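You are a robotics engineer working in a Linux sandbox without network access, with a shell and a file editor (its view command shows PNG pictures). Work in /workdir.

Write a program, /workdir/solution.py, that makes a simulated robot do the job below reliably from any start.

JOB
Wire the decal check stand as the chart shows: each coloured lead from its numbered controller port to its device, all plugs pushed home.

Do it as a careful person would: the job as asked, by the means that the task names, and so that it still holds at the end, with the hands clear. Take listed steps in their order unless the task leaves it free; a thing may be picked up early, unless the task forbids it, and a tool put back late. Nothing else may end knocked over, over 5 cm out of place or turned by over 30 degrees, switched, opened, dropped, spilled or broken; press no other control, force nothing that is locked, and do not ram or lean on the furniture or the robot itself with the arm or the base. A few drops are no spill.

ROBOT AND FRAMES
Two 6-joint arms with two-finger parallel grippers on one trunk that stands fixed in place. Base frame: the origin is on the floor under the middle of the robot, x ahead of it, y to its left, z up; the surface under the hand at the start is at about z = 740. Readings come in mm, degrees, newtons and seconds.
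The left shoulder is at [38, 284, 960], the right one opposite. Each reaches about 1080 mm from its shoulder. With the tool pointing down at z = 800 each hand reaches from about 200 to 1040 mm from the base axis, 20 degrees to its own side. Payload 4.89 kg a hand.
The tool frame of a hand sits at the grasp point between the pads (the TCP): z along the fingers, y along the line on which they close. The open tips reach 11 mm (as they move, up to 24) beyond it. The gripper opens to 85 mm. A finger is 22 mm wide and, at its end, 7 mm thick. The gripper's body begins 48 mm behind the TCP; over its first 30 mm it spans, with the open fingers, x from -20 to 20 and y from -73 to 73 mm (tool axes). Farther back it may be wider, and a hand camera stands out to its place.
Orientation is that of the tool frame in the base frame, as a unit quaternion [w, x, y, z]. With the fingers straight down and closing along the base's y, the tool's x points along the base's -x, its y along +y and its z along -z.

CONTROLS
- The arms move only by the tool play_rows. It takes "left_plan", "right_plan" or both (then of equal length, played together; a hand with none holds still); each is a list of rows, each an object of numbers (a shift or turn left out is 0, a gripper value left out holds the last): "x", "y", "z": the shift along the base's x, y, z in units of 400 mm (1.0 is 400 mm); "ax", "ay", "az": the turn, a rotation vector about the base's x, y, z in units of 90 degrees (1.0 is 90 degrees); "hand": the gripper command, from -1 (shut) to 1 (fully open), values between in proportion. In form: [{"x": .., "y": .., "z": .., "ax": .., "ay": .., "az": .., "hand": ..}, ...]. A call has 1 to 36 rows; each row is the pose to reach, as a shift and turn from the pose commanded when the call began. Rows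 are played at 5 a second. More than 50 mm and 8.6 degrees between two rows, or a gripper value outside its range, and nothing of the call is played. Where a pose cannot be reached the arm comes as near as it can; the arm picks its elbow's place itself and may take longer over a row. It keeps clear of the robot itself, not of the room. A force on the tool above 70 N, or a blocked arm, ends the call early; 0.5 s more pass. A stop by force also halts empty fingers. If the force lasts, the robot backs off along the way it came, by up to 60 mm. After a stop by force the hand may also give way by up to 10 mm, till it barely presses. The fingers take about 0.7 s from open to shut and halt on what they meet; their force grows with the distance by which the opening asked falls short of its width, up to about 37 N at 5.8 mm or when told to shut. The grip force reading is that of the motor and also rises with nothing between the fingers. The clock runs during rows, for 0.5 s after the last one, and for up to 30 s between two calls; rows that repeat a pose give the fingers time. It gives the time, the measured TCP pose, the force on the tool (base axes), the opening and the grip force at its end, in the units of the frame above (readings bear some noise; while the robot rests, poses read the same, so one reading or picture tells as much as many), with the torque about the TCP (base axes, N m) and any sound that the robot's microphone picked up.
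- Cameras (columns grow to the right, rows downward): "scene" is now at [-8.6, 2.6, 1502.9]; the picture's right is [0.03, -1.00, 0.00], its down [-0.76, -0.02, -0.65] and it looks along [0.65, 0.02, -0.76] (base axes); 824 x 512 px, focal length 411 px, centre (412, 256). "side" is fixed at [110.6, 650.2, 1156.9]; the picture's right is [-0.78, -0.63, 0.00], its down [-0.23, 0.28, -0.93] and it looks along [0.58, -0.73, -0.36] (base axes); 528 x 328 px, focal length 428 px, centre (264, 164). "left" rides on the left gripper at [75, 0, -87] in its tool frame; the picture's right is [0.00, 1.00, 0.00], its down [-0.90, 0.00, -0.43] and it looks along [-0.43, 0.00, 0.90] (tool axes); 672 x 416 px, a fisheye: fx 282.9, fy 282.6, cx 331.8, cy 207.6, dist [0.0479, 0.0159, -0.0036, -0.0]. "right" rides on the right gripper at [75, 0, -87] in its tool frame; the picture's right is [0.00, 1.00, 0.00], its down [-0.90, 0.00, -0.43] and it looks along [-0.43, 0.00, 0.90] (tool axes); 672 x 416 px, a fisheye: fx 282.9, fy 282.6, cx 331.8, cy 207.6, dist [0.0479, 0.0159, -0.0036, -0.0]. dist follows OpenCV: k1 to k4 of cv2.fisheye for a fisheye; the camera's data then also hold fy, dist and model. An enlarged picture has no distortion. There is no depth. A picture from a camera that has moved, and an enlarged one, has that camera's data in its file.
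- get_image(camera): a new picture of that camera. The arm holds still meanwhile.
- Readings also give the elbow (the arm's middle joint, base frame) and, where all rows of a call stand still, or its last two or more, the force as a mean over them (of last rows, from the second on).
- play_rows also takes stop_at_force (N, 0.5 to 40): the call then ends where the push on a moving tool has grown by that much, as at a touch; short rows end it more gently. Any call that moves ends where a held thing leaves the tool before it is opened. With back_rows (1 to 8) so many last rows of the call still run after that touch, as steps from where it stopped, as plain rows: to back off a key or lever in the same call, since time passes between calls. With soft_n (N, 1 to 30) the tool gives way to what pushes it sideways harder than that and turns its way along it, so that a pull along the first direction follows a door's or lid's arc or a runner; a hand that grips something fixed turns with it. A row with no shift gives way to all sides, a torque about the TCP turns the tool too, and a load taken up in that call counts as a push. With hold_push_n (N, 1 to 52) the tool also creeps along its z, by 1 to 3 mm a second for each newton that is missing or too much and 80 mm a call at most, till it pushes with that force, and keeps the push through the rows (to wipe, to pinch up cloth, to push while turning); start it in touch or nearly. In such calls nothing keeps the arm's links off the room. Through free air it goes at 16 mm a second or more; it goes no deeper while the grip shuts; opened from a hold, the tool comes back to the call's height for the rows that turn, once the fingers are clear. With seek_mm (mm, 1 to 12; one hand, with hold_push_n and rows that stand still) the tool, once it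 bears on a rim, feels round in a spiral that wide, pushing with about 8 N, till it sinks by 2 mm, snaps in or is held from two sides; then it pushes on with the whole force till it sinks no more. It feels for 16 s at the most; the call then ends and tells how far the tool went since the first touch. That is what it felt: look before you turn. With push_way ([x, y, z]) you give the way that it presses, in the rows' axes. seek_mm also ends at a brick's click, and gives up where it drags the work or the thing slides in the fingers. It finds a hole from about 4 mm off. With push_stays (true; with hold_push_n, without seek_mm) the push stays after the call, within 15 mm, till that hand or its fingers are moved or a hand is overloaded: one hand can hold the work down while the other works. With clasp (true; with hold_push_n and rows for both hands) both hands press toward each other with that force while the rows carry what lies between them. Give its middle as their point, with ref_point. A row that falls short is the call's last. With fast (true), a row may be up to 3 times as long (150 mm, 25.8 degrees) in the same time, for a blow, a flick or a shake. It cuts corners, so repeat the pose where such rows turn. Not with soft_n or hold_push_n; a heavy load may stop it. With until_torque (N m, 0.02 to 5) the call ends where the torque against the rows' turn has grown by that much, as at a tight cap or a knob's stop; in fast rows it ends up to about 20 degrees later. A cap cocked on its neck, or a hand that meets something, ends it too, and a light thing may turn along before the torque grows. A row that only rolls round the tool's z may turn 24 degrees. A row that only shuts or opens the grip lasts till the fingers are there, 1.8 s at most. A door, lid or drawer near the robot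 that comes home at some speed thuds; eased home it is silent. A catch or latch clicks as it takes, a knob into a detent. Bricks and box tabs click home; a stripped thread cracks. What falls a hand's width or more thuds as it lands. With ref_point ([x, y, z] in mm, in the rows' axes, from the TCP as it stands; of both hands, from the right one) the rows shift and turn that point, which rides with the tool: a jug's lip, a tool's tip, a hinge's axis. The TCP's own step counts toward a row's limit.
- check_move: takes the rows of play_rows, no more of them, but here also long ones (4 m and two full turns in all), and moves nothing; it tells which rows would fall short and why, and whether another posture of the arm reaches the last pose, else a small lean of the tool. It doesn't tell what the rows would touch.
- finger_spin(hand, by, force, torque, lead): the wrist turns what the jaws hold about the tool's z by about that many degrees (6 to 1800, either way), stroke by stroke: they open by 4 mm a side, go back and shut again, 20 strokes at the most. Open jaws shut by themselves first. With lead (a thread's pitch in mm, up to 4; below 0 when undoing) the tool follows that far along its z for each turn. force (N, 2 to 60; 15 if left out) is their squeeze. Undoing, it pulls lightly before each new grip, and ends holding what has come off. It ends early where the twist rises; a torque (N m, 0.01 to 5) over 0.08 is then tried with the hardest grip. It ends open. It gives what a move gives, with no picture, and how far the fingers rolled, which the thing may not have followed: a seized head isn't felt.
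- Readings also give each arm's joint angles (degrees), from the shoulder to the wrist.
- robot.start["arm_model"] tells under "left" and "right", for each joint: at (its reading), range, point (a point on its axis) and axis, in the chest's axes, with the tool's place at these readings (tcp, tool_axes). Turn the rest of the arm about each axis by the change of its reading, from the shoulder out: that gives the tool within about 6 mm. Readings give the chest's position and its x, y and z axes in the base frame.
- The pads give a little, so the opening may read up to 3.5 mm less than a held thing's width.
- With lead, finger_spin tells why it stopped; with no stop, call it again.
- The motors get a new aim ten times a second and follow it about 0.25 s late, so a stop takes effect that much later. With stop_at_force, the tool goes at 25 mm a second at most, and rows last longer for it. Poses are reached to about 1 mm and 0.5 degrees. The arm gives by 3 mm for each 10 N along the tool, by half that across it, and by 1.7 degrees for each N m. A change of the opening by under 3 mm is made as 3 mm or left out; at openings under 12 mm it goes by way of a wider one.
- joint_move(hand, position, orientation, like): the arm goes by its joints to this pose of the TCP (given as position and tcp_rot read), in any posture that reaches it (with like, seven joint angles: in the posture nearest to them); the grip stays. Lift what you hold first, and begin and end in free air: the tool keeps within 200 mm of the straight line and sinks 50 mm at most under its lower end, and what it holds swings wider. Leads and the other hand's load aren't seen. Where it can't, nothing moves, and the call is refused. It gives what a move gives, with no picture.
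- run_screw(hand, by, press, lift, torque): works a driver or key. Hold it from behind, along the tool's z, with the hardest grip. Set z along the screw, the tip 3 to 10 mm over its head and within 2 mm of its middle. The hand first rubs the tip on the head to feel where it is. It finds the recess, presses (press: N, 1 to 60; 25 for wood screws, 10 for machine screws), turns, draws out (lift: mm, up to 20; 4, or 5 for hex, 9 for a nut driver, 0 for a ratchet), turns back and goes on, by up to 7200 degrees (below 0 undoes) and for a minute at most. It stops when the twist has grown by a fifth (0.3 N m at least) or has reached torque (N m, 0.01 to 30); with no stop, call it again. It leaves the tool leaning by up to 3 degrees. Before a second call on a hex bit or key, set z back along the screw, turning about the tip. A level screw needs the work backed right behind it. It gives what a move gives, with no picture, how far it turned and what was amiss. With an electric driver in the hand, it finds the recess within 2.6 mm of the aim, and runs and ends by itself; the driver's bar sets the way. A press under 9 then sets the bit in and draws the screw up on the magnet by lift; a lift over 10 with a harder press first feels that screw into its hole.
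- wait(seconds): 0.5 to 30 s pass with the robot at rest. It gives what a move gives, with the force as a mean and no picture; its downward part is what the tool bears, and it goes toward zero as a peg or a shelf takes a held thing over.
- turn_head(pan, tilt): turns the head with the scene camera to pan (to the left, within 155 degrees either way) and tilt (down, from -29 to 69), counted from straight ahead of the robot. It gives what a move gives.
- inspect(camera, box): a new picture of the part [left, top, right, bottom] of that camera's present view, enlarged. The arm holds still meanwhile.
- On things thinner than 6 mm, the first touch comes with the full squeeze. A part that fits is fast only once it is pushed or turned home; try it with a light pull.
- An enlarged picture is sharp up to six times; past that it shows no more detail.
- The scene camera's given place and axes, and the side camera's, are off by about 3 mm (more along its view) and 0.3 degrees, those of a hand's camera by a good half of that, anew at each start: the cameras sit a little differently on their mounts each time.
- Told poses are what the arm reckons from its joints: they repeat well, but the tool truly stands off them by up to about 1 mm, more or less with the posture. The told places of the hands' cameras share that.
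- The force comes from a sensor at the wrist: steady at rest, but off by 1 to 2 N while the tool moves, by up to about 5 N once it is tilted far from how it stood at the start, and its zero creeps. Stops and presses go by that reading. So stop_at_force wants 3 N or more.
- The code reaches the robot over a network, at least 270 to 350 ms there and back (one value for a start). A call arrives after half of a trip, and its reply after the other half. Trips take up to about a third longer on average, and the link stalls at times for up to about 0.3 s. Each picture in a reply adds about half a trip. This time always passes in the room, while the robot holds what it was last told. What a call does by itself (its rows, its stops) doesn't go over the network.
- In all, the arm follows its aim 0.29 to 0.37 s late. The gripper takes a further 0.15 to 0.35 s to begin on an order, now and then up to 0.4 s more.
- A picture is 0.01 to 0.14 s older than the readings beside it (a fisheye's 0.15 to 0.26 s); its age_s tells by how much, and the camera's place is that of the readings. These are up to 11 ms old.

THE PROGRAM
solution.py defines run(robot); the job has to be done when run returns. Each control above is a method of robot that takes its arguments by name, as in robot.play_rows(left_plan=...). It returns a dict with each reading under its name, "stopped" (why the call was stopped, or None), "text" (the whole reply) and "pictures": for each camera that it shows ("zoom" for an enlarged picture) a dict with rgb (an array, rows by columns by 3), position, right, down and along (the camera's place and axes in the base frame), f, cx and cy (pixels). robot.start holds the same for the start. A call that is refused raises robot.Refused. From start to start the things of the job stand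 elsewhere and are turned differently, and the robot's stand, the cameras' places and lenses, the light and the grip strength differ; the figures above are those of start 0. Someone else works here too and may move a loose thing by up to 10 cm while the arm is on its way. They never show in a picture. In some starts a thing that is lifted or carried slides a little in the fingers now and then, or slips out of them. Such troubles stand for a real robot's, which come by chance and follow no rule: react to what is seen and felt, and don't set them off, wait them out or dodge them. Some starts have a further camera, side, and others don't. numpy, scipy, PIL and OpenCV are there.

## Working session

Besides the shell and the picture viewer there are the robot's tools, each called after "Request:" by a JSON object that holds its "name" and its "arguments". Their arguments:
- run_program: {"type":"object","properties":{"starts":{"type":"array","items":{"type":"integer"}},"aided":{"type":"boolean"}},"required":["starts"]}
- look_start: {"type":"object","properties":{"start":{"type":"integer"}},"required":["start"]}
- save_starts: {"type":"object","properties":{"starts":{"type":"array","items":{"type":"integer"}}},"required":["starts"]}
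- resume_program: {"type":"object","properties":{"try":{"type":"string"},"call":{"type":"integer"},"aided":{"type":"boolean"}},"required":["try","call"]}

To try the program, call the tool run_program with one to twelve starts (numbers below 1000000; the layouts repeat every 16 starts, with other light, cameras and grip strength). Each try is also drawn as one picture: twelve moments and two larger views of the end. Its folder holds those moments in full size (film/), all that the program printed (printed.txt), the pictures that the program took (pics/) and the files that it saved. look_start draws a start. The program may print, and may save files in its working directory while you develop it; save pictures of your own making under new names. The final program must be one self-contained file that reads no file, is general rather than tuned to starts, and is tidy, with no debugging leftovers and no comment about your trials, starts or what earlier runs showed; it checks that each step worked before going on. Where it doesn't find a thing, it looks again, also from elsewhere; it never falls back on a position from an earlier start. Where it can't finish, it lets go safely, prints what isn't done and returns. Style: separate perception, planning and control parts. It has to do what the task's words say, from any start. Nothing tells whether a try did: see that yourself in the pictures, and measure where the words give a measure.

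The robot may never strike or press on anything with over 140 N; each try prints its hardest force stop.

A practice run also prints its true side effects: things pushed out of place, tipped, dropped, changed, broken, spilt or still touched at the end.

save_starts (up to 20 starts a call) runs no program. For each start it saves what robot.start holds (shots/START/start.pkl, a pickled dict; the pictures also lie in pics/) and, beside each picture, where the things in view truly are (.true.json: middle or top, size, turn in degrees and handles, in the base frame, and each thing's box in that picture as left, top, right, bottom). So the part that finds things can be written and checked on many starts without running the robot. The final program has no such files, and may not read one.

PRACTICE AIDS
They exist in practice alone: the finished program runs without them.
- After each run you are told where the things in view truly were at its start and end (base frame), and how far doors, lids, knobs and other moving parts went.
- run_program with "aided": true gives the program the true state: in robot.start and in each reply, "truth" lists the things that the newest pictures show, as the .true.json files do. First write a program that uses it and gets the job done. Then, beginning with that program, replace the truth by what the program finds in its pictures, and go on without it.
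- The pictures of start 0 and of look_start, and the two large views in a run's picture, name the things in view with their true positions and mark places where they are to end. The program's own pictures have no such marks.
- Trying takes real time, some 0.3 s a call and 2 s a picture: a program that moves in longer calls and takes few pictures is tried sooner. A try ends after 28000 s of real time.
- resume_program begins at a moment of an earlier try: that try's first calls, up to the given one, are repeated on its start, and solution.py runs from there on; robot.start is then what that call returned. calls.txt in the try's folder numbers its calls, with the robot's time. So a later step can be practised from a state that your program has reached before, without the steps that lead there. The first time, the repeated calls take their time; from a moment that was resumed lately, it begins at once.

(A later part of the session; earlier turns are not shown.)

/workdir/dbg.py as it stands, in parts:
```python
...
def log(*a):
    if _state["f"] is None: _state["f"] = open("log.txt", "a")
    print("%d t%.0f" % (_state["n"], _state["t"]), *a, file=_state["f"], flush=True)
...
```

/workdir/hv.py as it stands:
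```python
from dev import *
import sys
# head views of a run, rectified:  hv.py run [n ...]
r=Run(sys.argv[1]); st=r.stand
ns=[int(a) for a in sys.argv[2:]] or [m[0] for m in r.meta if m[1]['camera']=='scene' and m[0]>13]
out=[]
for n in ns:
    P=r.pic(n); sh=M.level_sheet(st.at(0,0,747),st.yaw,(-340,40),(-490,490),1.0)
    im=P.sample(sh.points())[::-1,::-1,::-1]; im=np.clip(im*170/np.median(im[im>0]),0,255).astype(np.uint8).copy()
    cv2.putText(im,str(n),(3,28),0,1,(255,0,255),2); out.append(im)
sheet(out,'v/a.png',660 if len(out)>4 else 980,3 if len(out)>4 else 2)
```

Request:
{"name": "run_program", "arguments": {"starts": [0,2,13,15,5,12], "aided": true}}

```text
start 0: the program ran to its end; ended at 959 s after 356 calls; force stops 0; side effects: none; picture: runs/008_start0/film.png
truly, at the start (base frame, mm): yellow lead middle [592.0, 38.0, 747.0]; yellow plug middle [706.0, 6.0, 748.0], turned 84.0 degrees; yellow plug middle [718.0, -19.0, 747.0], turned 62.0 degrees; white lead middle [573.0, 343.0, 743.0]; white plug middle [699.0, 309.0, 747.0], turned -116.0 degrees; white plug middle [677.0, 264.0, 747.0], turned -116.0 degrees; blue lead middle [554.0, 45.0, 743.0]; blue plug middle [672.0, 107.0, 747.0], turned -70.0 degrees; blue plug middle [679.0, 65.0, 747.0], turned -72.0 degrees; orange lead middle [546.0, -325.0, 744.0]; orange plug middle [672.0, -339.0, 747.0], turned -105.0 degrees; orange plug middle [665.0, -388.0, 747.0], turned -107.0 degrees; green lead middle [584.0, -217.0, 743.0]; green plug middle [700.0, -150.0, 747.0], turned -70.0 degrees; green plug middle [716.0, -197.0, 747.0], turned -71.0 degrees; red lead middle [499.0, -252.0, 744.0]
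truly, at the end (base frame, mm): yellow lead middle [666.0, 172.0, 760.0]; yellow plug middle [771.0, 30.0, 770.0], turned 90.0 degrees; yellow plug middle [771.0, 315.0, 770.0], turned 90.0 degrees; white lead middle [660.0, 85.0, 756.0]; white plug middle [769.0, 219.0, 770.0], turned -88.0 degrees; white plug middle [769.0, -49.0, 770.0], turned -92.0 degrees; blue lead middle [644.0, 64.0, 753.0]; blue plug middle [769.0, 125.0, 770.0], turned -90.0 degrees; blue plug middle [768.0, -10.0, 771.0], turned -91.0 degrees; orange lead middle [647.0, -178.0, 756.0]; orange plug middle [767.0, -90.0, 771.0], turned -89.0 degrees; orange plug middle [769.0, -265.0, 771.0], turned -90.0 degrees; green lead middle [653.0, -242.0, 753.0]; green plug middle [771.0, -130.0, 770.0], turned -90.0 degrees; green plug middle [771.0, -360.0, 770.0], turned -91.0 degrees; red lead middle [668.0, -312.0, 757.0]
Trying again: something lies in the fingers' way.
Trying again: something lies in the fingers' way.
Trying again: the left hand fell short of its goal.
Trying again: the left hand fell short of its goal.
Trying again: the right hand fell short of its goal.
Trying again: the right hand fell short of its goal.
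Trying again: the right hand fell short of its goal.
Trying again: the right hand fell short of its goal.
Trying again: the right hand fell short of its goal.
Trying again: the right hand fell short of its goal.
Trying again: the right hand fell short of its goal.
Trying again: the right hand fell short of its goal.
Trying again: the right hand fell short of its goal.
Trying again: the right hand fell short of its goal.
Trying again: the right hand fell short of its goal.
All leads are plugged in.

start 2: the program ran to its end; ended at 1060 s after 359 calls; force stops 0; side effects: none; picture: runs/008_start2/film.png
truly, at the start (base frame, mm): yellow lead middle [652.0, -111.0, 743.0]; yellow plug middle [781.0, -77.0, 747.0], turned -86.0 degrees; yellow plug middle [784.0, -128.0, 747.0], turned -86.0 degrees; white lead middle [559.0, 104.0, 740.0]; white plug middle [687.0, 130.0, 747.0], turned -89.0 degrees; white plug middle [688.0, 80.0, 747.0], turned -89.0 degrees; blue lead middle [673.0, 4.0, 743.0]; blue plug middle [795.0, 51.0, 747.0], turned -80.0 degrees; blue plug middle [804.0, 2.0, 747.0], turned -80.0 degrees; orange lead middle [643.0, -556.0, 743.0]; orange plug middle [733.0, -460.0, 747.0], turned -54.0 degrees; orange plug middle [762.0, -501.0, 747.0], turned -54.0 degrees; green lead middle [682.0, -263.0, 743.0]; green plug middle [816.0, -255.0, 747.0], turned -97.0 degrees; green plug middle [809.0, -305.0, 747.0], turned -97.0 degrees; red lead middle [657.0, -438.0, 743.0]
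truly, at the end (base frame, mm): yellow lead middle [690.0, 151.0, 748.0]; yellow plug middle [872.0, 215.0, 770.0], turned -90.0 degrees; yellow plug middle [641.0, -39.0, 747.0], turned 180.0 degrees; white lead middle [759.0, -16.0, 758.0]; white plug middle [868.0, 119.0, 771.0], turned -89.0 degrees; white plug middle [869.0, -149.0, 771.0], turned -92.0 degrees; blue lead middle [744.0, -39.0, 753.0]; blue plug middle [869.0, 25.0, 770.0], turned -89.0 degrees; blue plug middle [868.0, -110.0, 771.0], turned -91.0 degrees; orange lead middle [748.0, -291.0, 753.0]; orange plug middle [869.0, -191.0, 770.0], turned -88.0 degrees; orange plug middle [868.0, -366.0, 770.0], turned -89.0 degrees; green lead middle [754.0, -345.0, 752.0]; green plug middle [871.0, -230.0, 770.0], turned -90.0 degrees; green plug middle [871.0, -460.0, 770.0], turned -91.0 degrees; red lead middle [767.0, -423.0, 758.0]
Trying again: something lies in the fingers' way.
Trying again: the left hand fell short of its goal.
Trying again: the left hand fell short of its goal.
Trying again: the left hand fell short of its goal.
Trying again: the left hand fell short of its goal.
Trying again: the left hand fell short of its goal.
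Trying again: the left hand fell short of its goal.
Trying again: the left hand fell short of its goal.
Trying again: the left hand fell short of its goal.
Trying again: the left hand fell short of its goal.
Trying again: the left hand fell short of its goal.
Trying again: the left hand fell short of its goal.
Trying again: the left hand fell short of its goal.
Trying again: the left hand fell short of its goal.
Trying again: the left hand fell short of its goal.
Trying again: the left hand fell short of its goal.
Trying again: the left hand fell short of its goal.
Trying again: the left hand fell short of its goal.
Not done: yellow at controller port 1.

start 13: the program ran to its end; ended at 1015 s after 365 calls; force stops 1, the hardest at 106 N; side effects: none; picture: runs/008_start13/film.png
truly, at the start (base frame, mm): yellow lead middle [620.0, -68.0, 743.0]; yellow plug middle [748.0, -104.0, 747.0], turned -117.0 degrees; yellow plug middle [725.0, -149.0, 747.0], turned -117.0 degrees; white lead middle [558.0, 89.0, 743.0]; white plug middle [677.0, 143.0, 747.0], turned -76.0 degrees; white plug middle [689.0, 95.0, 747.0], turned -76.0 degrees; blue lead middle [548.0, -73.0, 743.0]; blue plug middle [677.0, -47.0, 747.0], turned -90.0 degrees; blue plug middle [676.0, -97.0, 747.0], turned -87.0 degrees; orange lead middle [631.0, -540.0, 743.0]; orange plug middle [732.0, -456.0, 747.0], turned -62.0 degrees; orange plug middle [756.0, -501.0, 747.0], turned -62.0 degrees; green lead middle [649.0, -275.0, 743.0]; green plug middle [765.0, -209.0, 747.0], turned -71.0 degrees; green plug middle [781.0, -256.0, 747.0], turned -71.0 degrees; red lead middle [606.0, -366.0, 743.0]
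truly, at the end (base frame, mm): yellow lead middle [678.0, -253.0, 746.0]; yellow plug middle [697.0, -149.0, 747.0], turned -36.0 degrees; yellow plug middle [741.0, -117.0, 750.0], turned -29.0 degrees; white lead middle [711.0, -22.0, 753.0]; white plug middle [819.0, 119.0, 770.0], turned -87.0 degrees; white plug middle [819.0, -150.0, 770.0], turned -89.0 degrees; blue lead middle [707.0, -186.0, 750.0]; blue plug middle [698.0, -51.0, 747.0], turned -15.0 degrees; blue plug middle [817.0, -114.0, 770.0], turned -78.0 degrees; orange lead middle [678.0, -291.0, 749.0]; orange plug middle [819.0, -190.0, 770.0], turned -89.0 degrees; orange plug middle [720.0, -476.0, 747.0], turned -158.0 degrees; green lead middle [598.0, -477.0, 738.0]; green plug middle [471.0, -469.0, 614.0], turned 112.0 degrees; green plug middle [818.0, -460.0, 770.0], turned -91.0 degrees; red lead middle [714.0, -411.0, 757.0]
Trying again: the fingers stopped at 0.0 mm, which is not what they were to take.
Trying again: the fingers stopped at 0.0 mm, which is not what they were to take.
Trying again: the fingers stopped at 0.0 mm, which is not what they were to take.
Trying again: the right hand fell short of its goal.
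Trying again: the right hand fell short of its goal.
Trying again: the right hand fell short of its goal.
Trying again: something lies in the fingers' way.
Trying again: the right hand fell short of its goal.
Trying again: the left hand fell short of its goal.
Trying again: the right hand fell short of its goal.
Trying again: the right hand fell short of its goal.
Trying again: the fingers stopped at 0.0 mm, which is not what they were to take.
Trying again: the right hand fell short of its goal.
Trying again: stopped in row 1 (left hand): the force on the tool changed by as much as was asked; the commanded pose now lies on the row's line, as far along as the tool got.
Trying again: stopped in row 5 (right hand): the force on the tool passed its limit at 106 N (the readings are from after the stop); the commanded pose is now the measured one.
Trying again: the green plug is not where it was.
Trying again: the green plug is not where it was.
Trying again: the green plug is not where it was.
Not done: yellow at controller port 1, green at controller port 5, yellow at device 1 from the left, blue at device 3 from the left, orange at device 4 from the left.

start 15: the program ran to its end; ended at 1118 s after 401 calls; force stops 0; side effects: none; picture: runs/008_start15/film.png
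truly, at the start (base frame, mm): yellow lead middle [388.0, 28.0, 743.0]; yellow plug middle [516.0, -16.0, 747.0], turned -120.0 degrees; yellow plug middle [486.0, -58.0, 747.0], turned -118.0 degrees; white lead middle [333.0, 145.0, 743.0]; white plug middle [449.0, 206.0, 747.0], turned -73.0 degrees; white plug middle [463.0, 158.0, 747.0], turned -73.0 degrees; blue lead middle [325.0, 24.0, 744.0]; blue plug middle [430.0, 102.0, 747.0], turned -65.0 degrees; blue plug middle [452.0, 57.0, 747.0], turned -65.0 degrees; orange lead middle [324.0, -480.0, 743.0]; orange plug middle [430.0, -402.0, 747.0], turned -65.0 degrees; orange plug middle [451.0, -448.0, 747.0], turned -65.0 degrees; green lead middle [339.0, -192.0, 743.0]; green plug middle [465.0, -146.0, 747.0], turned -81.0 degrees; green plug middle [473.0, -195.0, 747.0], turned -81.0 degrees; red lead middle [416.0, -244.0, 743.0]
truly, at the end (base frame, mm): yellow lead middle [443.0, 187.0, 757.0]; yellow plug middle [571.0, 265.0, 770.0], turned -90.0 degrees; yellow plug middle [539.0, 50.0, 754.0], turned -139.0 degrees; white lead middle [460.0, 36.0, 754.0]; white plug middle [569.0, 170.0, 770.0], turned -89.0 degrees; white plug middle [568.0, -99.0, 770.0], turned -94.0 degrees; blue lead middle [352.0, 31.0, 744.0]; blue plug middle [223.0, 14.0, 615.0], turned 32.0 degrees; blue plug middle [569.0, 75.0, 770.0], turned -89.0 degrees; orange lead middle [447.0, -231.0, 756.0]; orange plug middle [569.0, -140.0, 771.0], turned -89.0 degrees; orange plug middle [569.0, -315.0, 771.0], turned -90.0 degrees; green lead middle [454.0, -294.0, 754.0]; green plug middle [571.0, -180.0, 770.0], turned -90.0 degrees; green plug middle [571.0, -410.0, 770.0], turned -90.0 degrees; red lead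 middle [466.0, -369.0, 754.0]
Trying again: the right hand fell short of its goal.
Trying again: the right hand fell short of its goal.
Trying again: the left hand fell short of its goal.
Trying again: the left hand fell short of its goal.
Trying again: the left hand fell short of its goal.
Trying again: something lies in the fingers' way.
Trying again: something lies in the fingers' way.
Trying again: the right hand fell short of its goal.
Trying again: the right hand fell short of its goal.
Trying again: the left hand fell short of its goal.
Trying again: something lies in the fingers' way.
Trying again: the right hand fell short of its goal.
Trying again: the right hand fell short of its goal.
Trying again: the left hand fell short of its goal.
Trying again: something lies in the fingers' way.
Trying again: the right hand fell short of its goal.
Trying again: the right hand fell short of its goal.
Not done: yellow at controller port 1, blue at controller port 2.

start 5: the program ran to its end; ended at 1014 s after 348 calls; force stops 0; side effects: none; picture: runs/008_start5/film.png
truly, at the start (base frame, mm): yellow lead middle [635.0, -47.0, 744.0]; yellow plug middle [747.0, 8.0, 747.0], turned -83.0 degrees; yellow plug middle [775.0, -37.0, 747.0], turned -76.0 degrees; white lead middle [573.0, 148.0, 742.0]; white plug middle [699.0, 184.0, 747.0], turned -85.0 degrees; white plug middle [704.0, 134.0, 747.0], turned -85.0 degrees; blue lead middle [688.0, 221.0, 746.0]; blue plug middle [811.0, 176.0, 747.0], turned -127.0 degrees; blue plug middle [781.0, 136.0, 747.0], turned -127.0 degrees; orange lead middle [709.0, -371.0, 743.0]; orange plug middle [836.0, -403.0, 747.0], turned -115.0 degrees; orange plug middle [815.0, -448.0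, 747.0], turned -115.0 degrees; green lead middle [653.0, -97.0, 744.0]; green plug middle [785.0, -128.0, 747.0], turned -115.0 degrees; green plug middle [759.0, -172.0, 747.0], turned -106.0 degrees; red lead middle [636.0, -268.0, 743.0]
truly, at the end (base frame, mm): yellow lead middle [765.0, 178.0, 754.0]; yellow plug middle [871.0, 315.0, 770.0], turned -90.0 degrees; yellow plug middle [871.0, 30.0, 770.0], turned -90.0 degrees; white lead middle [760.0, 84.0, 753.0]; white plug middle [869.0, 219.0, 770.0], turned -88.0 degrees; white plug middle [869.0, -49.0, 770.0], turned -92.0 degrees; blue lead middle [751.0, 91.0, 756.0]; blue plug middle [869.0, 125.0, 770.0], turned -90.0 degrees; blue plug middle [868.0, -8.0, 770.0], turned -96.0 degrees; orange lead middle [755.0, -187.0, 765.0]; orange plug middle [869.0, -264.0, 770.0], turned 86.0 degrees; orange plug middle [869.0, -90.0, 770.0], turned -90.0 degrees; green lead middle [754.0, -238.0, 753.0]; green plug middle [871.0, -130.0, 770.0], turned -90.0 degrees; green plug middle [871.0, -360.0, 770.0], turned -91.0 degrees; red lead middle [764.0, -312.0, 754.0]
Trying again: the right hand fell short of its goal.
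Trying again: the right hand fell short of its goal.
Trying again: the right hand fell short of its goal.
Trying again: the right hand fell short of its goal.
Trying again: the right hand fell short of its goal.
Trying again: the right hand fell short of its goal.
Trying again: the right hand fell short of its goal.
Trying again: the right hand fell short of its goal.
Trying again: the right hand fell short of its goal.
Trying again: the right hand fell short of its goal.
Trying again: the right hand fell short of its goal.
Trying again: the right hand fell short of its goal.
Trying again: the right hand fell short of its goal.
All leads are plugged in.

start 12: the program ran to its end; ended at 778 s after 266 calls; force stops 0; side effects: none; picture: runs/008_start12/film.png
truly, at the start (base frame, mm): yellow lead middle [562.0, 140.0, 744.0]; yellow plug middle [698.0, 122.0, 747.0], turned -101.0 degrees; yellow plug middle [678.0, 89.0, 747.0], turned -100.0 degrees; white lead middle [554.0, 349.0, 743.0]; white plug middle [677.0, 395.0, 747.0], turned -81.0 degrees; white plug middle [685.0, 346.0, 747.0], turned -81.0 degrees; blue lead middle [542.0, 170.0, 744.0]; blue plug middle [637.0, 243.0, 747.0], turned -71.0 degrees; blue plug middle [674.0, 216.0, 747.0], turned -64.0 degrees; orange lead middle [458.0, -221.0, 740.0]; orange plug middle [587.0, -215.0, 747.0], turned -99.0 degrees; orange plug middle [584.0, -263.0, 747.0], turned -98.0 degrees; green lead middle [586.0, -37.0, 743.0]; green plug middle [719.0, -45.0, 747.0], turned -104.0 degrees; green plug middle [707.0, -94.0, 747.0], turned -104.0 degrees; red lead middle [601.0, -222.0, 743.0]
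truly, at the end (base frame, mm): yellow lead middle [664.0, 274.0, 756.0]; yellow plug middle [771.0, 415.0, 770.0], turned -90.0 degrees; yellow plug middle [771.0, 130.0, 770.0], turned -90.0 degrees; white lead middle [660.0, 185.0, 754.0]; white plug middle [769.0, 320.0, 770.0], turned -89.0 degrees; white plug middle [769.0, 51.0, 770.0], turned -92.0 degrees; blue lead middle [646.0, 160.0, 753.0]; blue plug middle [769.0, 225.0, 770.0], turned -92.0 degrees; blue plug middle [769.0, 90.0, 770.0], turned -92.0 degrees; orange lead middle [714.0, -45.0, 762.0]; orange plug middle [769.0, 10.0, 771.0], turned -90.0 degrees; orange plug middle [769.0, -165.0, 770.0], turned -91.0 degrees; green lead middle [654.0, -146.0, 752.0]; green plug middle [771.0, -30.0, 770.0], turned -90.0 degrees; green plug middle [771.0, -260.0, 770.0], turned -90.0 degrees; red lead middle [665.0, -217.0, 755.0]
Trying again: stopped in row 8 (left hand): the arm was blocked (arm near the other arm); the commanded pose is now the measured one.
Trying again: the right hand fell short of its goal.
Trying again: the right hand fell short of its goal.
Trying again: the right hand fell short of its goal.
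Trying again: the right hand fell short of its goal.
Trying again: the right hand fell short of its goal.
Trying again: the right hand fell short of its goal.
Trying again: the right hand fell short of its goal.
Trying again: the right hand fell short of its goal.
Trying again: the right hand fell short of its goal.
Trying again: the right hand fell short of its goal.
Trying again: the right hand fell short of its goal.
Trying again: the right hand fell short of its goal.
Trying again: the right hand fell short of its goal.
Trying again: the right hand fell short of its goal.
Trying again: the right hand fell short of its goal.
Trying again: the right hand fell short of its goal.
Trying again: the right hand fell short of its goal.
Trying again: the right hand fell short of its goal.
Trying again: the right hand fell short of its goal.
All leads are plugged in.
```

```bash
cd /workdir && cat > lg.sh <<'E'
# lg.sh run [width] [filter]
grep -vE "   \. " runs/$1/log.txt | sed -E 's/([0-9]\.[0-9]{2})[0-9]+/\1/g; s/ from the left//; s/controller //; s/ +/ /g; s/\[ /[/g; s/Trying again: //; s/ 747\. ?\]/]/; s/the commanded.*//; s/, which is not.*//; s/\. /  /g; s/ +/ /g' | awk '/STEP/{printf "\n"} {if(!/STEP/){$2=""; if(!/PRINT|close|pinch/)$1=""}; printf "%s|",$0}' | sed -E 's/ +/ /g' | grep -E "${3:-.}" | cut -c1-${2:-400}; echo
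E
grep -B2 "fell short" runs/008_start5/log.txt | cut -c1-260 | head -12;  grep -B2 "fell short" runs/008_start2/log.txt | cut -c1-260 | head -12; grep -B3 "other arm" runs/008_start12/log.txt | cut -c1-260 | head -8; grep -B6 "106 N" runs/008_start13/log.txt | cut -c1-260 | head -12
```

```text
15 t21 STEP blue controller port 2 [784.  135.6 747. ] -36 0.8 0.9
16 t31   . 21 ([777.6, 125.5, 941.9], [0.0, -0.7, 0.1], 85.1)
16 t31 PRINT Trying again: the right hand fell short of its goal.
--
245 t743   . 5 ([863.9, -9.4, 828.1], [-0.5, -0.5, 0.5], 28.3)
246 t745   . 20 ([863.0, -11.0, 889.7], [-1.1, 0.2, 0.2], 28.3)
246 t745 PRINT Trying again: the right hand fell short of its goal.
247 t746   . 19 ([860.3, -11.7, 905.7], [-1.7, 0.0, 0.2], 28.3)
247 t746 PRINT Trying again: the right hand fell short of its goal.
248 t747   . 18 ([859.2, -12.4, 916.6], [-1.1, -0.1, 0.3], 28.3)
248 t747 PRINT Trying again: the right hand fell short of its goal.
249 t748   . 18 ([857.5, -12.8, 928.4], [-1.2, -0.3, 1.0], 28.3)
249 t729 PULL [641.3  11.6 747. ] 93 [-59.5  53.5   0. ] 1.3
250 t734   . 17 ([638.3, 60.8, 956.5], [-0.1, -0.1, 0.4], 85.2)
250 t734 PRINT Trying again: the left hand fell short of its goal.
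--
254 t744 PULL [641.3  12.6 747. ] 93 [-59.5  53.5   0. ] 1.3
255 t749   . 17 ([630.4, 62.4, 956.0], [-0.5, 0.4, 0.5], 85.2)
255 t749 PRINT Trying again: the left hand fell short of its goal.
--
259 t759 PULL [641.3  12.6 747. ] 93 [-59.5  53.5   0. ] 1.3
260 t764   . 17 ([630.3, 62.6, 955.8], [-0.3, -0.1, 0.3], 85.2)
260 t764 PRINT Trying again: the left hand fell short of its goal.
--
86 t242 close [1.2 0.7 0. ] 0 0.84
86 t242 grasp 122 1.26
86 t242 PULL [ 563.6 -227.2  747. ] 164 [-96.1  27.6   0. ] 1.2
87 t245   . 12 ([548.2, -351.7, 1004.2], [0.4, 0.0, 0.4], 85.3) stops so far: 1 stopped in row 8 (left hand): the arm was blocked (arm near the other arm); the commanded pose is now the measured one
87 t245 PRINT Trying again: stopped in row 8 (left hand): the arm was blocked (arm near the other arm); the commanded pose is now the measured one.
332 t921 width 3.6
333 t926   . 13 ([631.4, -345.7, 776.6], [2.9, 1.9, 0.4], 3.6) stopped in row 7 (right hand): the force on the tool changed by as much as was asked; the commanded pose now lies on the row's line, as far along as t
333 t926 pulled [-94.9 -65.3   0.2] 3.6
334 t928   . 4 ([631.5, -345.4, 768.1], [3.9, 1.5, 0.6], 3.6)
335 t931   . 4 ([632.2, -345.8, 769.0], [3.1, 0.2, 0.8], 13.6)
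336 t933   . 5 ([629.9, -345.5, 812.4], [9.2, 1.0, -1.8], 13.6)
337 t934   . 11 ([639.4, -348.2, 915.7], [-0.3, -0.3, -0.8], 13.2) heard: pop, thud stops so far: 1, the hardest at 106 N stopped in row 5 (right hand): the force on the tool passed its limit at 106 N (the readings are from after the stop); the commanded pose 
337 t934 PRINT Trying again: stopped in row 5 (right hand): the force on the tool passed its limit at 106 N (the readings are from after the stop); the commanded pose is now the measured one.
338 t937   . 10 ([520.1, -579.4, 1120.8], [-0.2, 0.3, 0.3], 13.6) stops so far: 1, the hardest at 106 N
340 t942   . 14 ([792.9, -229.0, 879.3], [-0.2, -0.5, 0.5], 84.8) stops so far: 1, the hardest at 106 N
341 t942 check green controller port 5 0.0 12.0
342 t946   . 14 ([520.1, -579.0, 1120.6], [-0.1, -0.1, -0.3], 84.8) stops so far: 1, the hardest at 106 N
```

```bash
cd /workdir && sed -n '16p;246p' runs/008_start5/calls.txt | cut -c1-600; head -c 1500 runs/008_start5/calls.txt | tail -c 700; echo; bash lg.sh 008_start13 300; python3 hv.py 008_start13 $(grep STEP runs/008_start13/log.txt | awk '{print $1}' | tr '\n' ' ')
```

```text
16 30.9 s play_rows
246 744.8 s play_rows
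nspect
43 122.2 s play_rows
44 124.2 s play_rows
45 127.9 s play_rows
46 128.2 s inspect
47 136.5 s play_rows
48 136.9 s get_image
49 139.8 s play_rows
50 142.9 s play_rows
51 145.3 s play_rows
52 158.3 s play_rows
53 158.6 s inspect
54 160.7 s play_rows
55 166.0 s play_rows
56 166.3 s inspect
57 168.8 s play_rows
58 170.7 s play_rows
59 174.5 s play_rows
60 174.8 s inspect
61 183.4 s play_rows
62 183.7 s get_image
63 185.7 s play_rows
64 186.0 s get_image
65 188.6 s play_rows
66 191.8 s play_rows
67 194.2 s play_rows
68 198.5 s play_rows
69 200.3 s play_rows
70 202.5 s play_rows
71 204.5 s play_rows
72 208.7 s play_rows
73 209.0 s inspect
74 217.3 s play_rows
75 217.6 s get_image
76 220.4 s
 stand [834.6 -170.3 769.4] 0.04|
15 t22 STEP green device 5 [780.7 -256.2] 18 0.51 1.8|17 close [-1 -0.4 0 ] 0 0.7| grasp 0 0.0| down [-0.2 0.4 0.4]| width 14.0| held [0.5 0 -0 ] 0.16 -3.0| held [0.2 -0 -0 ] 0.17 2.0| push True 0.4|
29 t68 STEP green port 5 [766.1 -211.8] 39 0.47 -2.8|31 close [-1.4 0 0 ] 3 0.7| grasp 0 0.0| down [-0.2 -0.3 -0 ]| width 14.0| held [-0.2 -0.2 0 ] 0.16 -2.0| held [0 -0.2 -0 ] 0.16 2.0| push True 1.0|
43 t106 STEP red port 6 [730.7 -315.7] 12 0.71 1.4|45 close [-3 -0.5 0 ] 0 0.84| grasp 0 0.0| down [-0.7 0.1 0.6]| width 14.0| held [-1.2 -0.5 0.1] 0.22 0.0| held [0.7 0.5 -0 ] 0.23 2.0| push True 0.7|
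57 t146 STEP red device 6 [765.7 -373.4] 3 0.73 -2.8|59 close [-2 -1.2 0 ] 0 0.86| grasp 0 0.0| down [-0.3 -0.2 0.1]| width 14.0| held [-0.2 -0 0 ] 0.17 -1.0| held [0 0.5 0 ] 0.17 3.0| push True 0.7|
71 t190 STEP orange port 4 [735.6 -454.4] 27 0.53 1.5|73 close [-2.6 -1.4 0 ] 3 0.53| grasp 427 2.63| PULL [683.2 -479.2] -157 [-89.1 -12.5 0 ] 1.1|75 pinch [-2.2 -4.7 22.8] 0 0.0| down [-0.6 -0.1 0.4]| width 3.2| pulled [-0.1 0.2 0.3] 3.2|
84 t221 STEP orange port 4 [652.6 -447.6] 42 0.78 1.4|86 close [-3.3 -0.1 0 ] 3 0.85| grasp 8 0.54| PULL [615.5 -481.1] -137 [-58.5 -13.5 0 ] 1.1|88 pinch [-2.3 -3.3 22.8] 0 0.0| down [-0.2 0 0.1]| width 3.2| pulled [-0.7 -0.3 0.5] 3.2|
97 t250 STEP orange port 4 [587.3 -444.4] 75 0.75 1.5|99 close [-3.7 1.5 0 ] 3 0.86| grasp 0 0.0| down [-0.4 0.1 0.7]| width 13.6| held [-0.5 0 0 ] 0.19 -1.0| held [-0 -0.2 0 ] 0.19 4.0| push True 1.2|
111 t299 STEP orange device 4 [755.2 -495.9] -30 0.79 -1.8|113 close [-1.9 -2.3 0 ] 0 0.89| grasp 27 0.79| PULL [633.5 -368.1] 107 [75 80.4 0 ] 12.4|115 pinch [2.3 -7.7 22.8] 96 4.2| down [-0.3 0.1 -2.5]| width 0.0|118 PRINT the fingers stopped at 0.0 mm|
122 t324 STEP orange device 4 [754.9 -495.9] -30 0.78 -0.3|124 close [-2.8 -1.8 0 ] 0 0.85| grasp 40 0.85| PULL [636.3 -375.] 109 [37.3 76.4 0 ] 12.3|126 pinch [0 0 22.8] 83 3.8| down [0.1 -0 -2.8]| width 0.0|129 PRINT the fingers stopped at 0.0 mm|
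133 t348 STEP orange device 4 [754 -495.4] -30 0.76 1.7|135 close [-2.2 -2.8 0 ] -3 0.85| grasp 51 0.91| PULL [635.6 -374.1] 109 [68.9 79.2 0 ] 11.9|137 pinch [1.3 -3.8 22.8] 76 3.5| down [-0 0.1 -2.7]| width 0.0|140 PRINT the fingers stopped at 0.0 mm|
144 t373 STEP white port 3 [690.4 92.6] 15 0.55 2.6|146 close [-0.5 1.9 0 ] -3 0.73| grasp 0 0.0| down [-0.5 -0.3 0.4]| width 18.0| held [-0.5 0.2 0 ] 0.24 -1.0| held [0.2 -0.3 -0 ] 0.23 1.0| push True 0.3|
158 t420 STEP white device 2 [683.7 137.8] 66 0.38 -2.6|160 close [0.2 3.6 0 ] 0 0.72| grasp 0 0.0| down [-0.2 -0.1 -0 ]| width 18.0| held [-0.5 -0.3 0 ] 0.19 -0.0| held [0.2 0.3 -0 ] 0.19 0.0| push True 0.8|
172 t462 STEP blue port 2 [678.5 -98.5] 3 0.76 2.9|174 close [-1.1 1.1 0 ] 0 0.83| grasp 28 0.74| PULL [552.8 -101.7] -176 [-30.5 -157.1 0 ] 2.3|176 pinch [-4 1.5 22.8] 0 0.2| down [-0.2 -0 0.3]| width 3.6| pulled [-0.7 -0.5 0 ] 3.6|
185 t496 STEP blue device 3 [669.1 -51.3] 45 0.52 3.0|187 close [-1.1 1.8 0 ] 0 0.68| grasp 37 0.89| PULL [599.9 -114.6] -143 [-73.1 180.8 0 ] 3.7|188 PRINT the right hand fell short of its goal.|
190 t512 STEP blue port 2 [612 -179.1] 42 0.69 3.0|192 close [-3 1.8 0 ] 3 0.78| grasp 16 0.78| PULL [571.4 -214.5] -144 [-64.7 -47 0 ] 1.0|194 pinch [-0.7 1.1 22.8] 0 0.1| down [-0.7 0.1 -0.6]| width 3.2| pulled [-0.8 0.1 -0.6] 3.2|
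203 t543 STEP yellow device 1 [747.5 -104.4] -6 0.81 2.9| PULL [583.9 -80.9] 162 [-41.6 195.6 0 ] 2.6|205 pinch [-3.2 3.1 22.8] 0 0.0| down [-0.7 0.1 -0.6]| width 2.0| pulled [-0.9 -0.5 -0.1] 2.0|
214 t578 STEP yellow port 1 [587.6 -76.3] -66 0.75 1.4|216 close [-2.9 1 0 ] 0 0.86| grasp 0 0.0| down [-0.6 -0.3 -0.5]| width 14.0| held [-0.5 -0.3 0 ] 0.24 -1.0| held [1.2 0.2 -0.1] 0.23 2.0| push True 0.9|
228 t622 STEP yellow device 1 [663.5 -16.4] -3 0.42 -1.6|230 close [-0.4 1.9 0 ] 0 0.55| grasp 239 2.04| PULL [564.1 -87.4] -81 [145.6 -105.8 0 ] 5.8|231 PRINT the right hand fell short of its goal.|232 PRINT the right hand fell short of its goal.|
234 t640 STEP yellow device 1 [663.5 -16.4] -3 0.42 0.4|236 close [-0.4 1.5 0 ] 0 0.56| grasp 234 2.02| down [-0.3 -0.5 -9.8]|238 PRINT something lies in the fingers' way.|
242 t662 STEP yellow device 1 [666.5 -13.4] 3 0.42 1.9|244 close [-0.6 1.6 0 ] 0 0.55| grasp 248 1.89| PULL [570.1 -101.7] -81 [141.6 -102.9 0 ] 5.5|245 PRINT the right hand fell short of its goal.|246 PRINT the left hand fell short of its goal.|
248 t679 STEP blue port 2 [572.5 -247.] -27 0.75 2.0|250 close [-2.8 1.1 0 ] 0 0.82| grasp 0 0.0| down [-0.1 -0.2 0.1]| width 18.0| held [0 -0.3 -0 ] 0.2 -2.0| held [-0.2 0.3 0 ] 0.18 2.0| push True 0.8|
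262 t730 STEP blue device 3 [672.8 21.9] 63 0.41 -0.1|264 close [-0.2 2.3 0 ] -3 0.63| grasp 204 1.87| PULL [630.9 -48.4] -126 [17.2 -108.6 0 ] 15.8|265 PRINT the right hand fell short of its goal.|
267 t745 STEP blue device 3 [672.8 21.9] 63 0.41 1.9|269 close [-0.2 2.3 0 ] -3 0.62| grasp 196 1.83| PULL [631.3 -48.3] -126 [18 -113.6 0 ] 15.7|270 PRINT the right hand fell short of its goal.|
272 t761 STEP orange device 4 [753 -495.4] -33 0.76 3.7|274 close [-2.4 -2.7 0 ] 0 0.87| grasp 57 0.93| PULL [635.1 -373.6] 109 [68.9 79.2 0 ] 11.6|276 pinch [1.3 -3.8 22.8] 77 3.6| down [-0.6 -0.2 -2.7]| width 0.0|279 PRINT the fingers stopped at 0.0 mm|
283 t784 STEP blue device 3 [672.8 21.9] 63 0.41 3.9|285 close [-0.2 2.3 0 ] -3 0.62| grasp 195 1.83| PULL [631.3 -48.3] -125 [20 -113.3 0 ] 15.7|286 PRINT the right hand fell short of its goal.|
288 t799 STEP yellow device 1 [682.9 1.3] 33 0.35 4.4| PULL [603.6 -94.4] -101 [89.4 -132.7 0 ] 7.2|290 pinch [-0.2 -19.9 22.8] 40 3.0| down [-0.2 -0.1 -0.5]| width 2.8| pulled [-0.3 -0.1 -0.8] 2.8|
299 t835 STEP yellow device 1 [820.7 -74.4] 9 0.3 4.0|301 close [2.1 6.6 0 ] -6 0.66| grasp 200 1.5| down [0.1 -0.4 0.4]| width 13.6|308 PRINT stopped in row 1 (left hand): the force on the tool changed by as much as was asked;| check yellow port 1 0.0 11.0|
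316 t880 STEP yellow port 1 [778 -77.5] 81 0.71 3.7| PULL [760.5 -169.5] -100 [-199.2 -17.4 0 ] 11.0|318 pinch [-16.7 1.4 22.8] 150 5.9| down [0.1 -0.2 -0.2]| width 3.6| pulled [-185.3 -16.4 -0.5] 3.6|
327 t907 STEP yellow port 1 [763.6 -80.5] 75 0.73 3.8| PULL [714.8 -280.2] -115 [-163.8 -114.7 0 ] 16.1|329 pinch [-14.5 -16.1 22.8] 30 2.7| down [-0.7 0.3 0.6]| width 3.6| pulled [-94.9 -65.3 0.2] 3.6|337 PRINT stopped in row 5 (right hand): the force on the tool passed its limit at 106 N (the read
343 t946 STEP green port 5 [484.8 -365.4] 150 0.0 -0.1|345 PRINT the green plug is not where it was.|
347 t959 STEP green port 5 [484.7 -365.4] 150 0.0 1.4|349 PRINT the green plug is not where it was.|
351 t972 STEP green port 5 [484.7 -365.4] 150 0.0 2.9| PULL [533.6 -395.9] -42 [35.6 -109.3 0 ] 2.0|353 pinch [-2 -2.2 22.8] 0 0.0| down [0 -0.5 0.2]| width 2.8| pulled [0.1 -0.6 0.1] 2.8|
362 t1001 STEP green port 5 [485.7 -462.7] 153 0.0 2.9|364 PRINT the green plug is not where it was.|364 PRINT Not done: yellow at port 1, green at controller port 5, yellow at device 1, blue at device 3 from the left, orange at device 4 from the left.|
```

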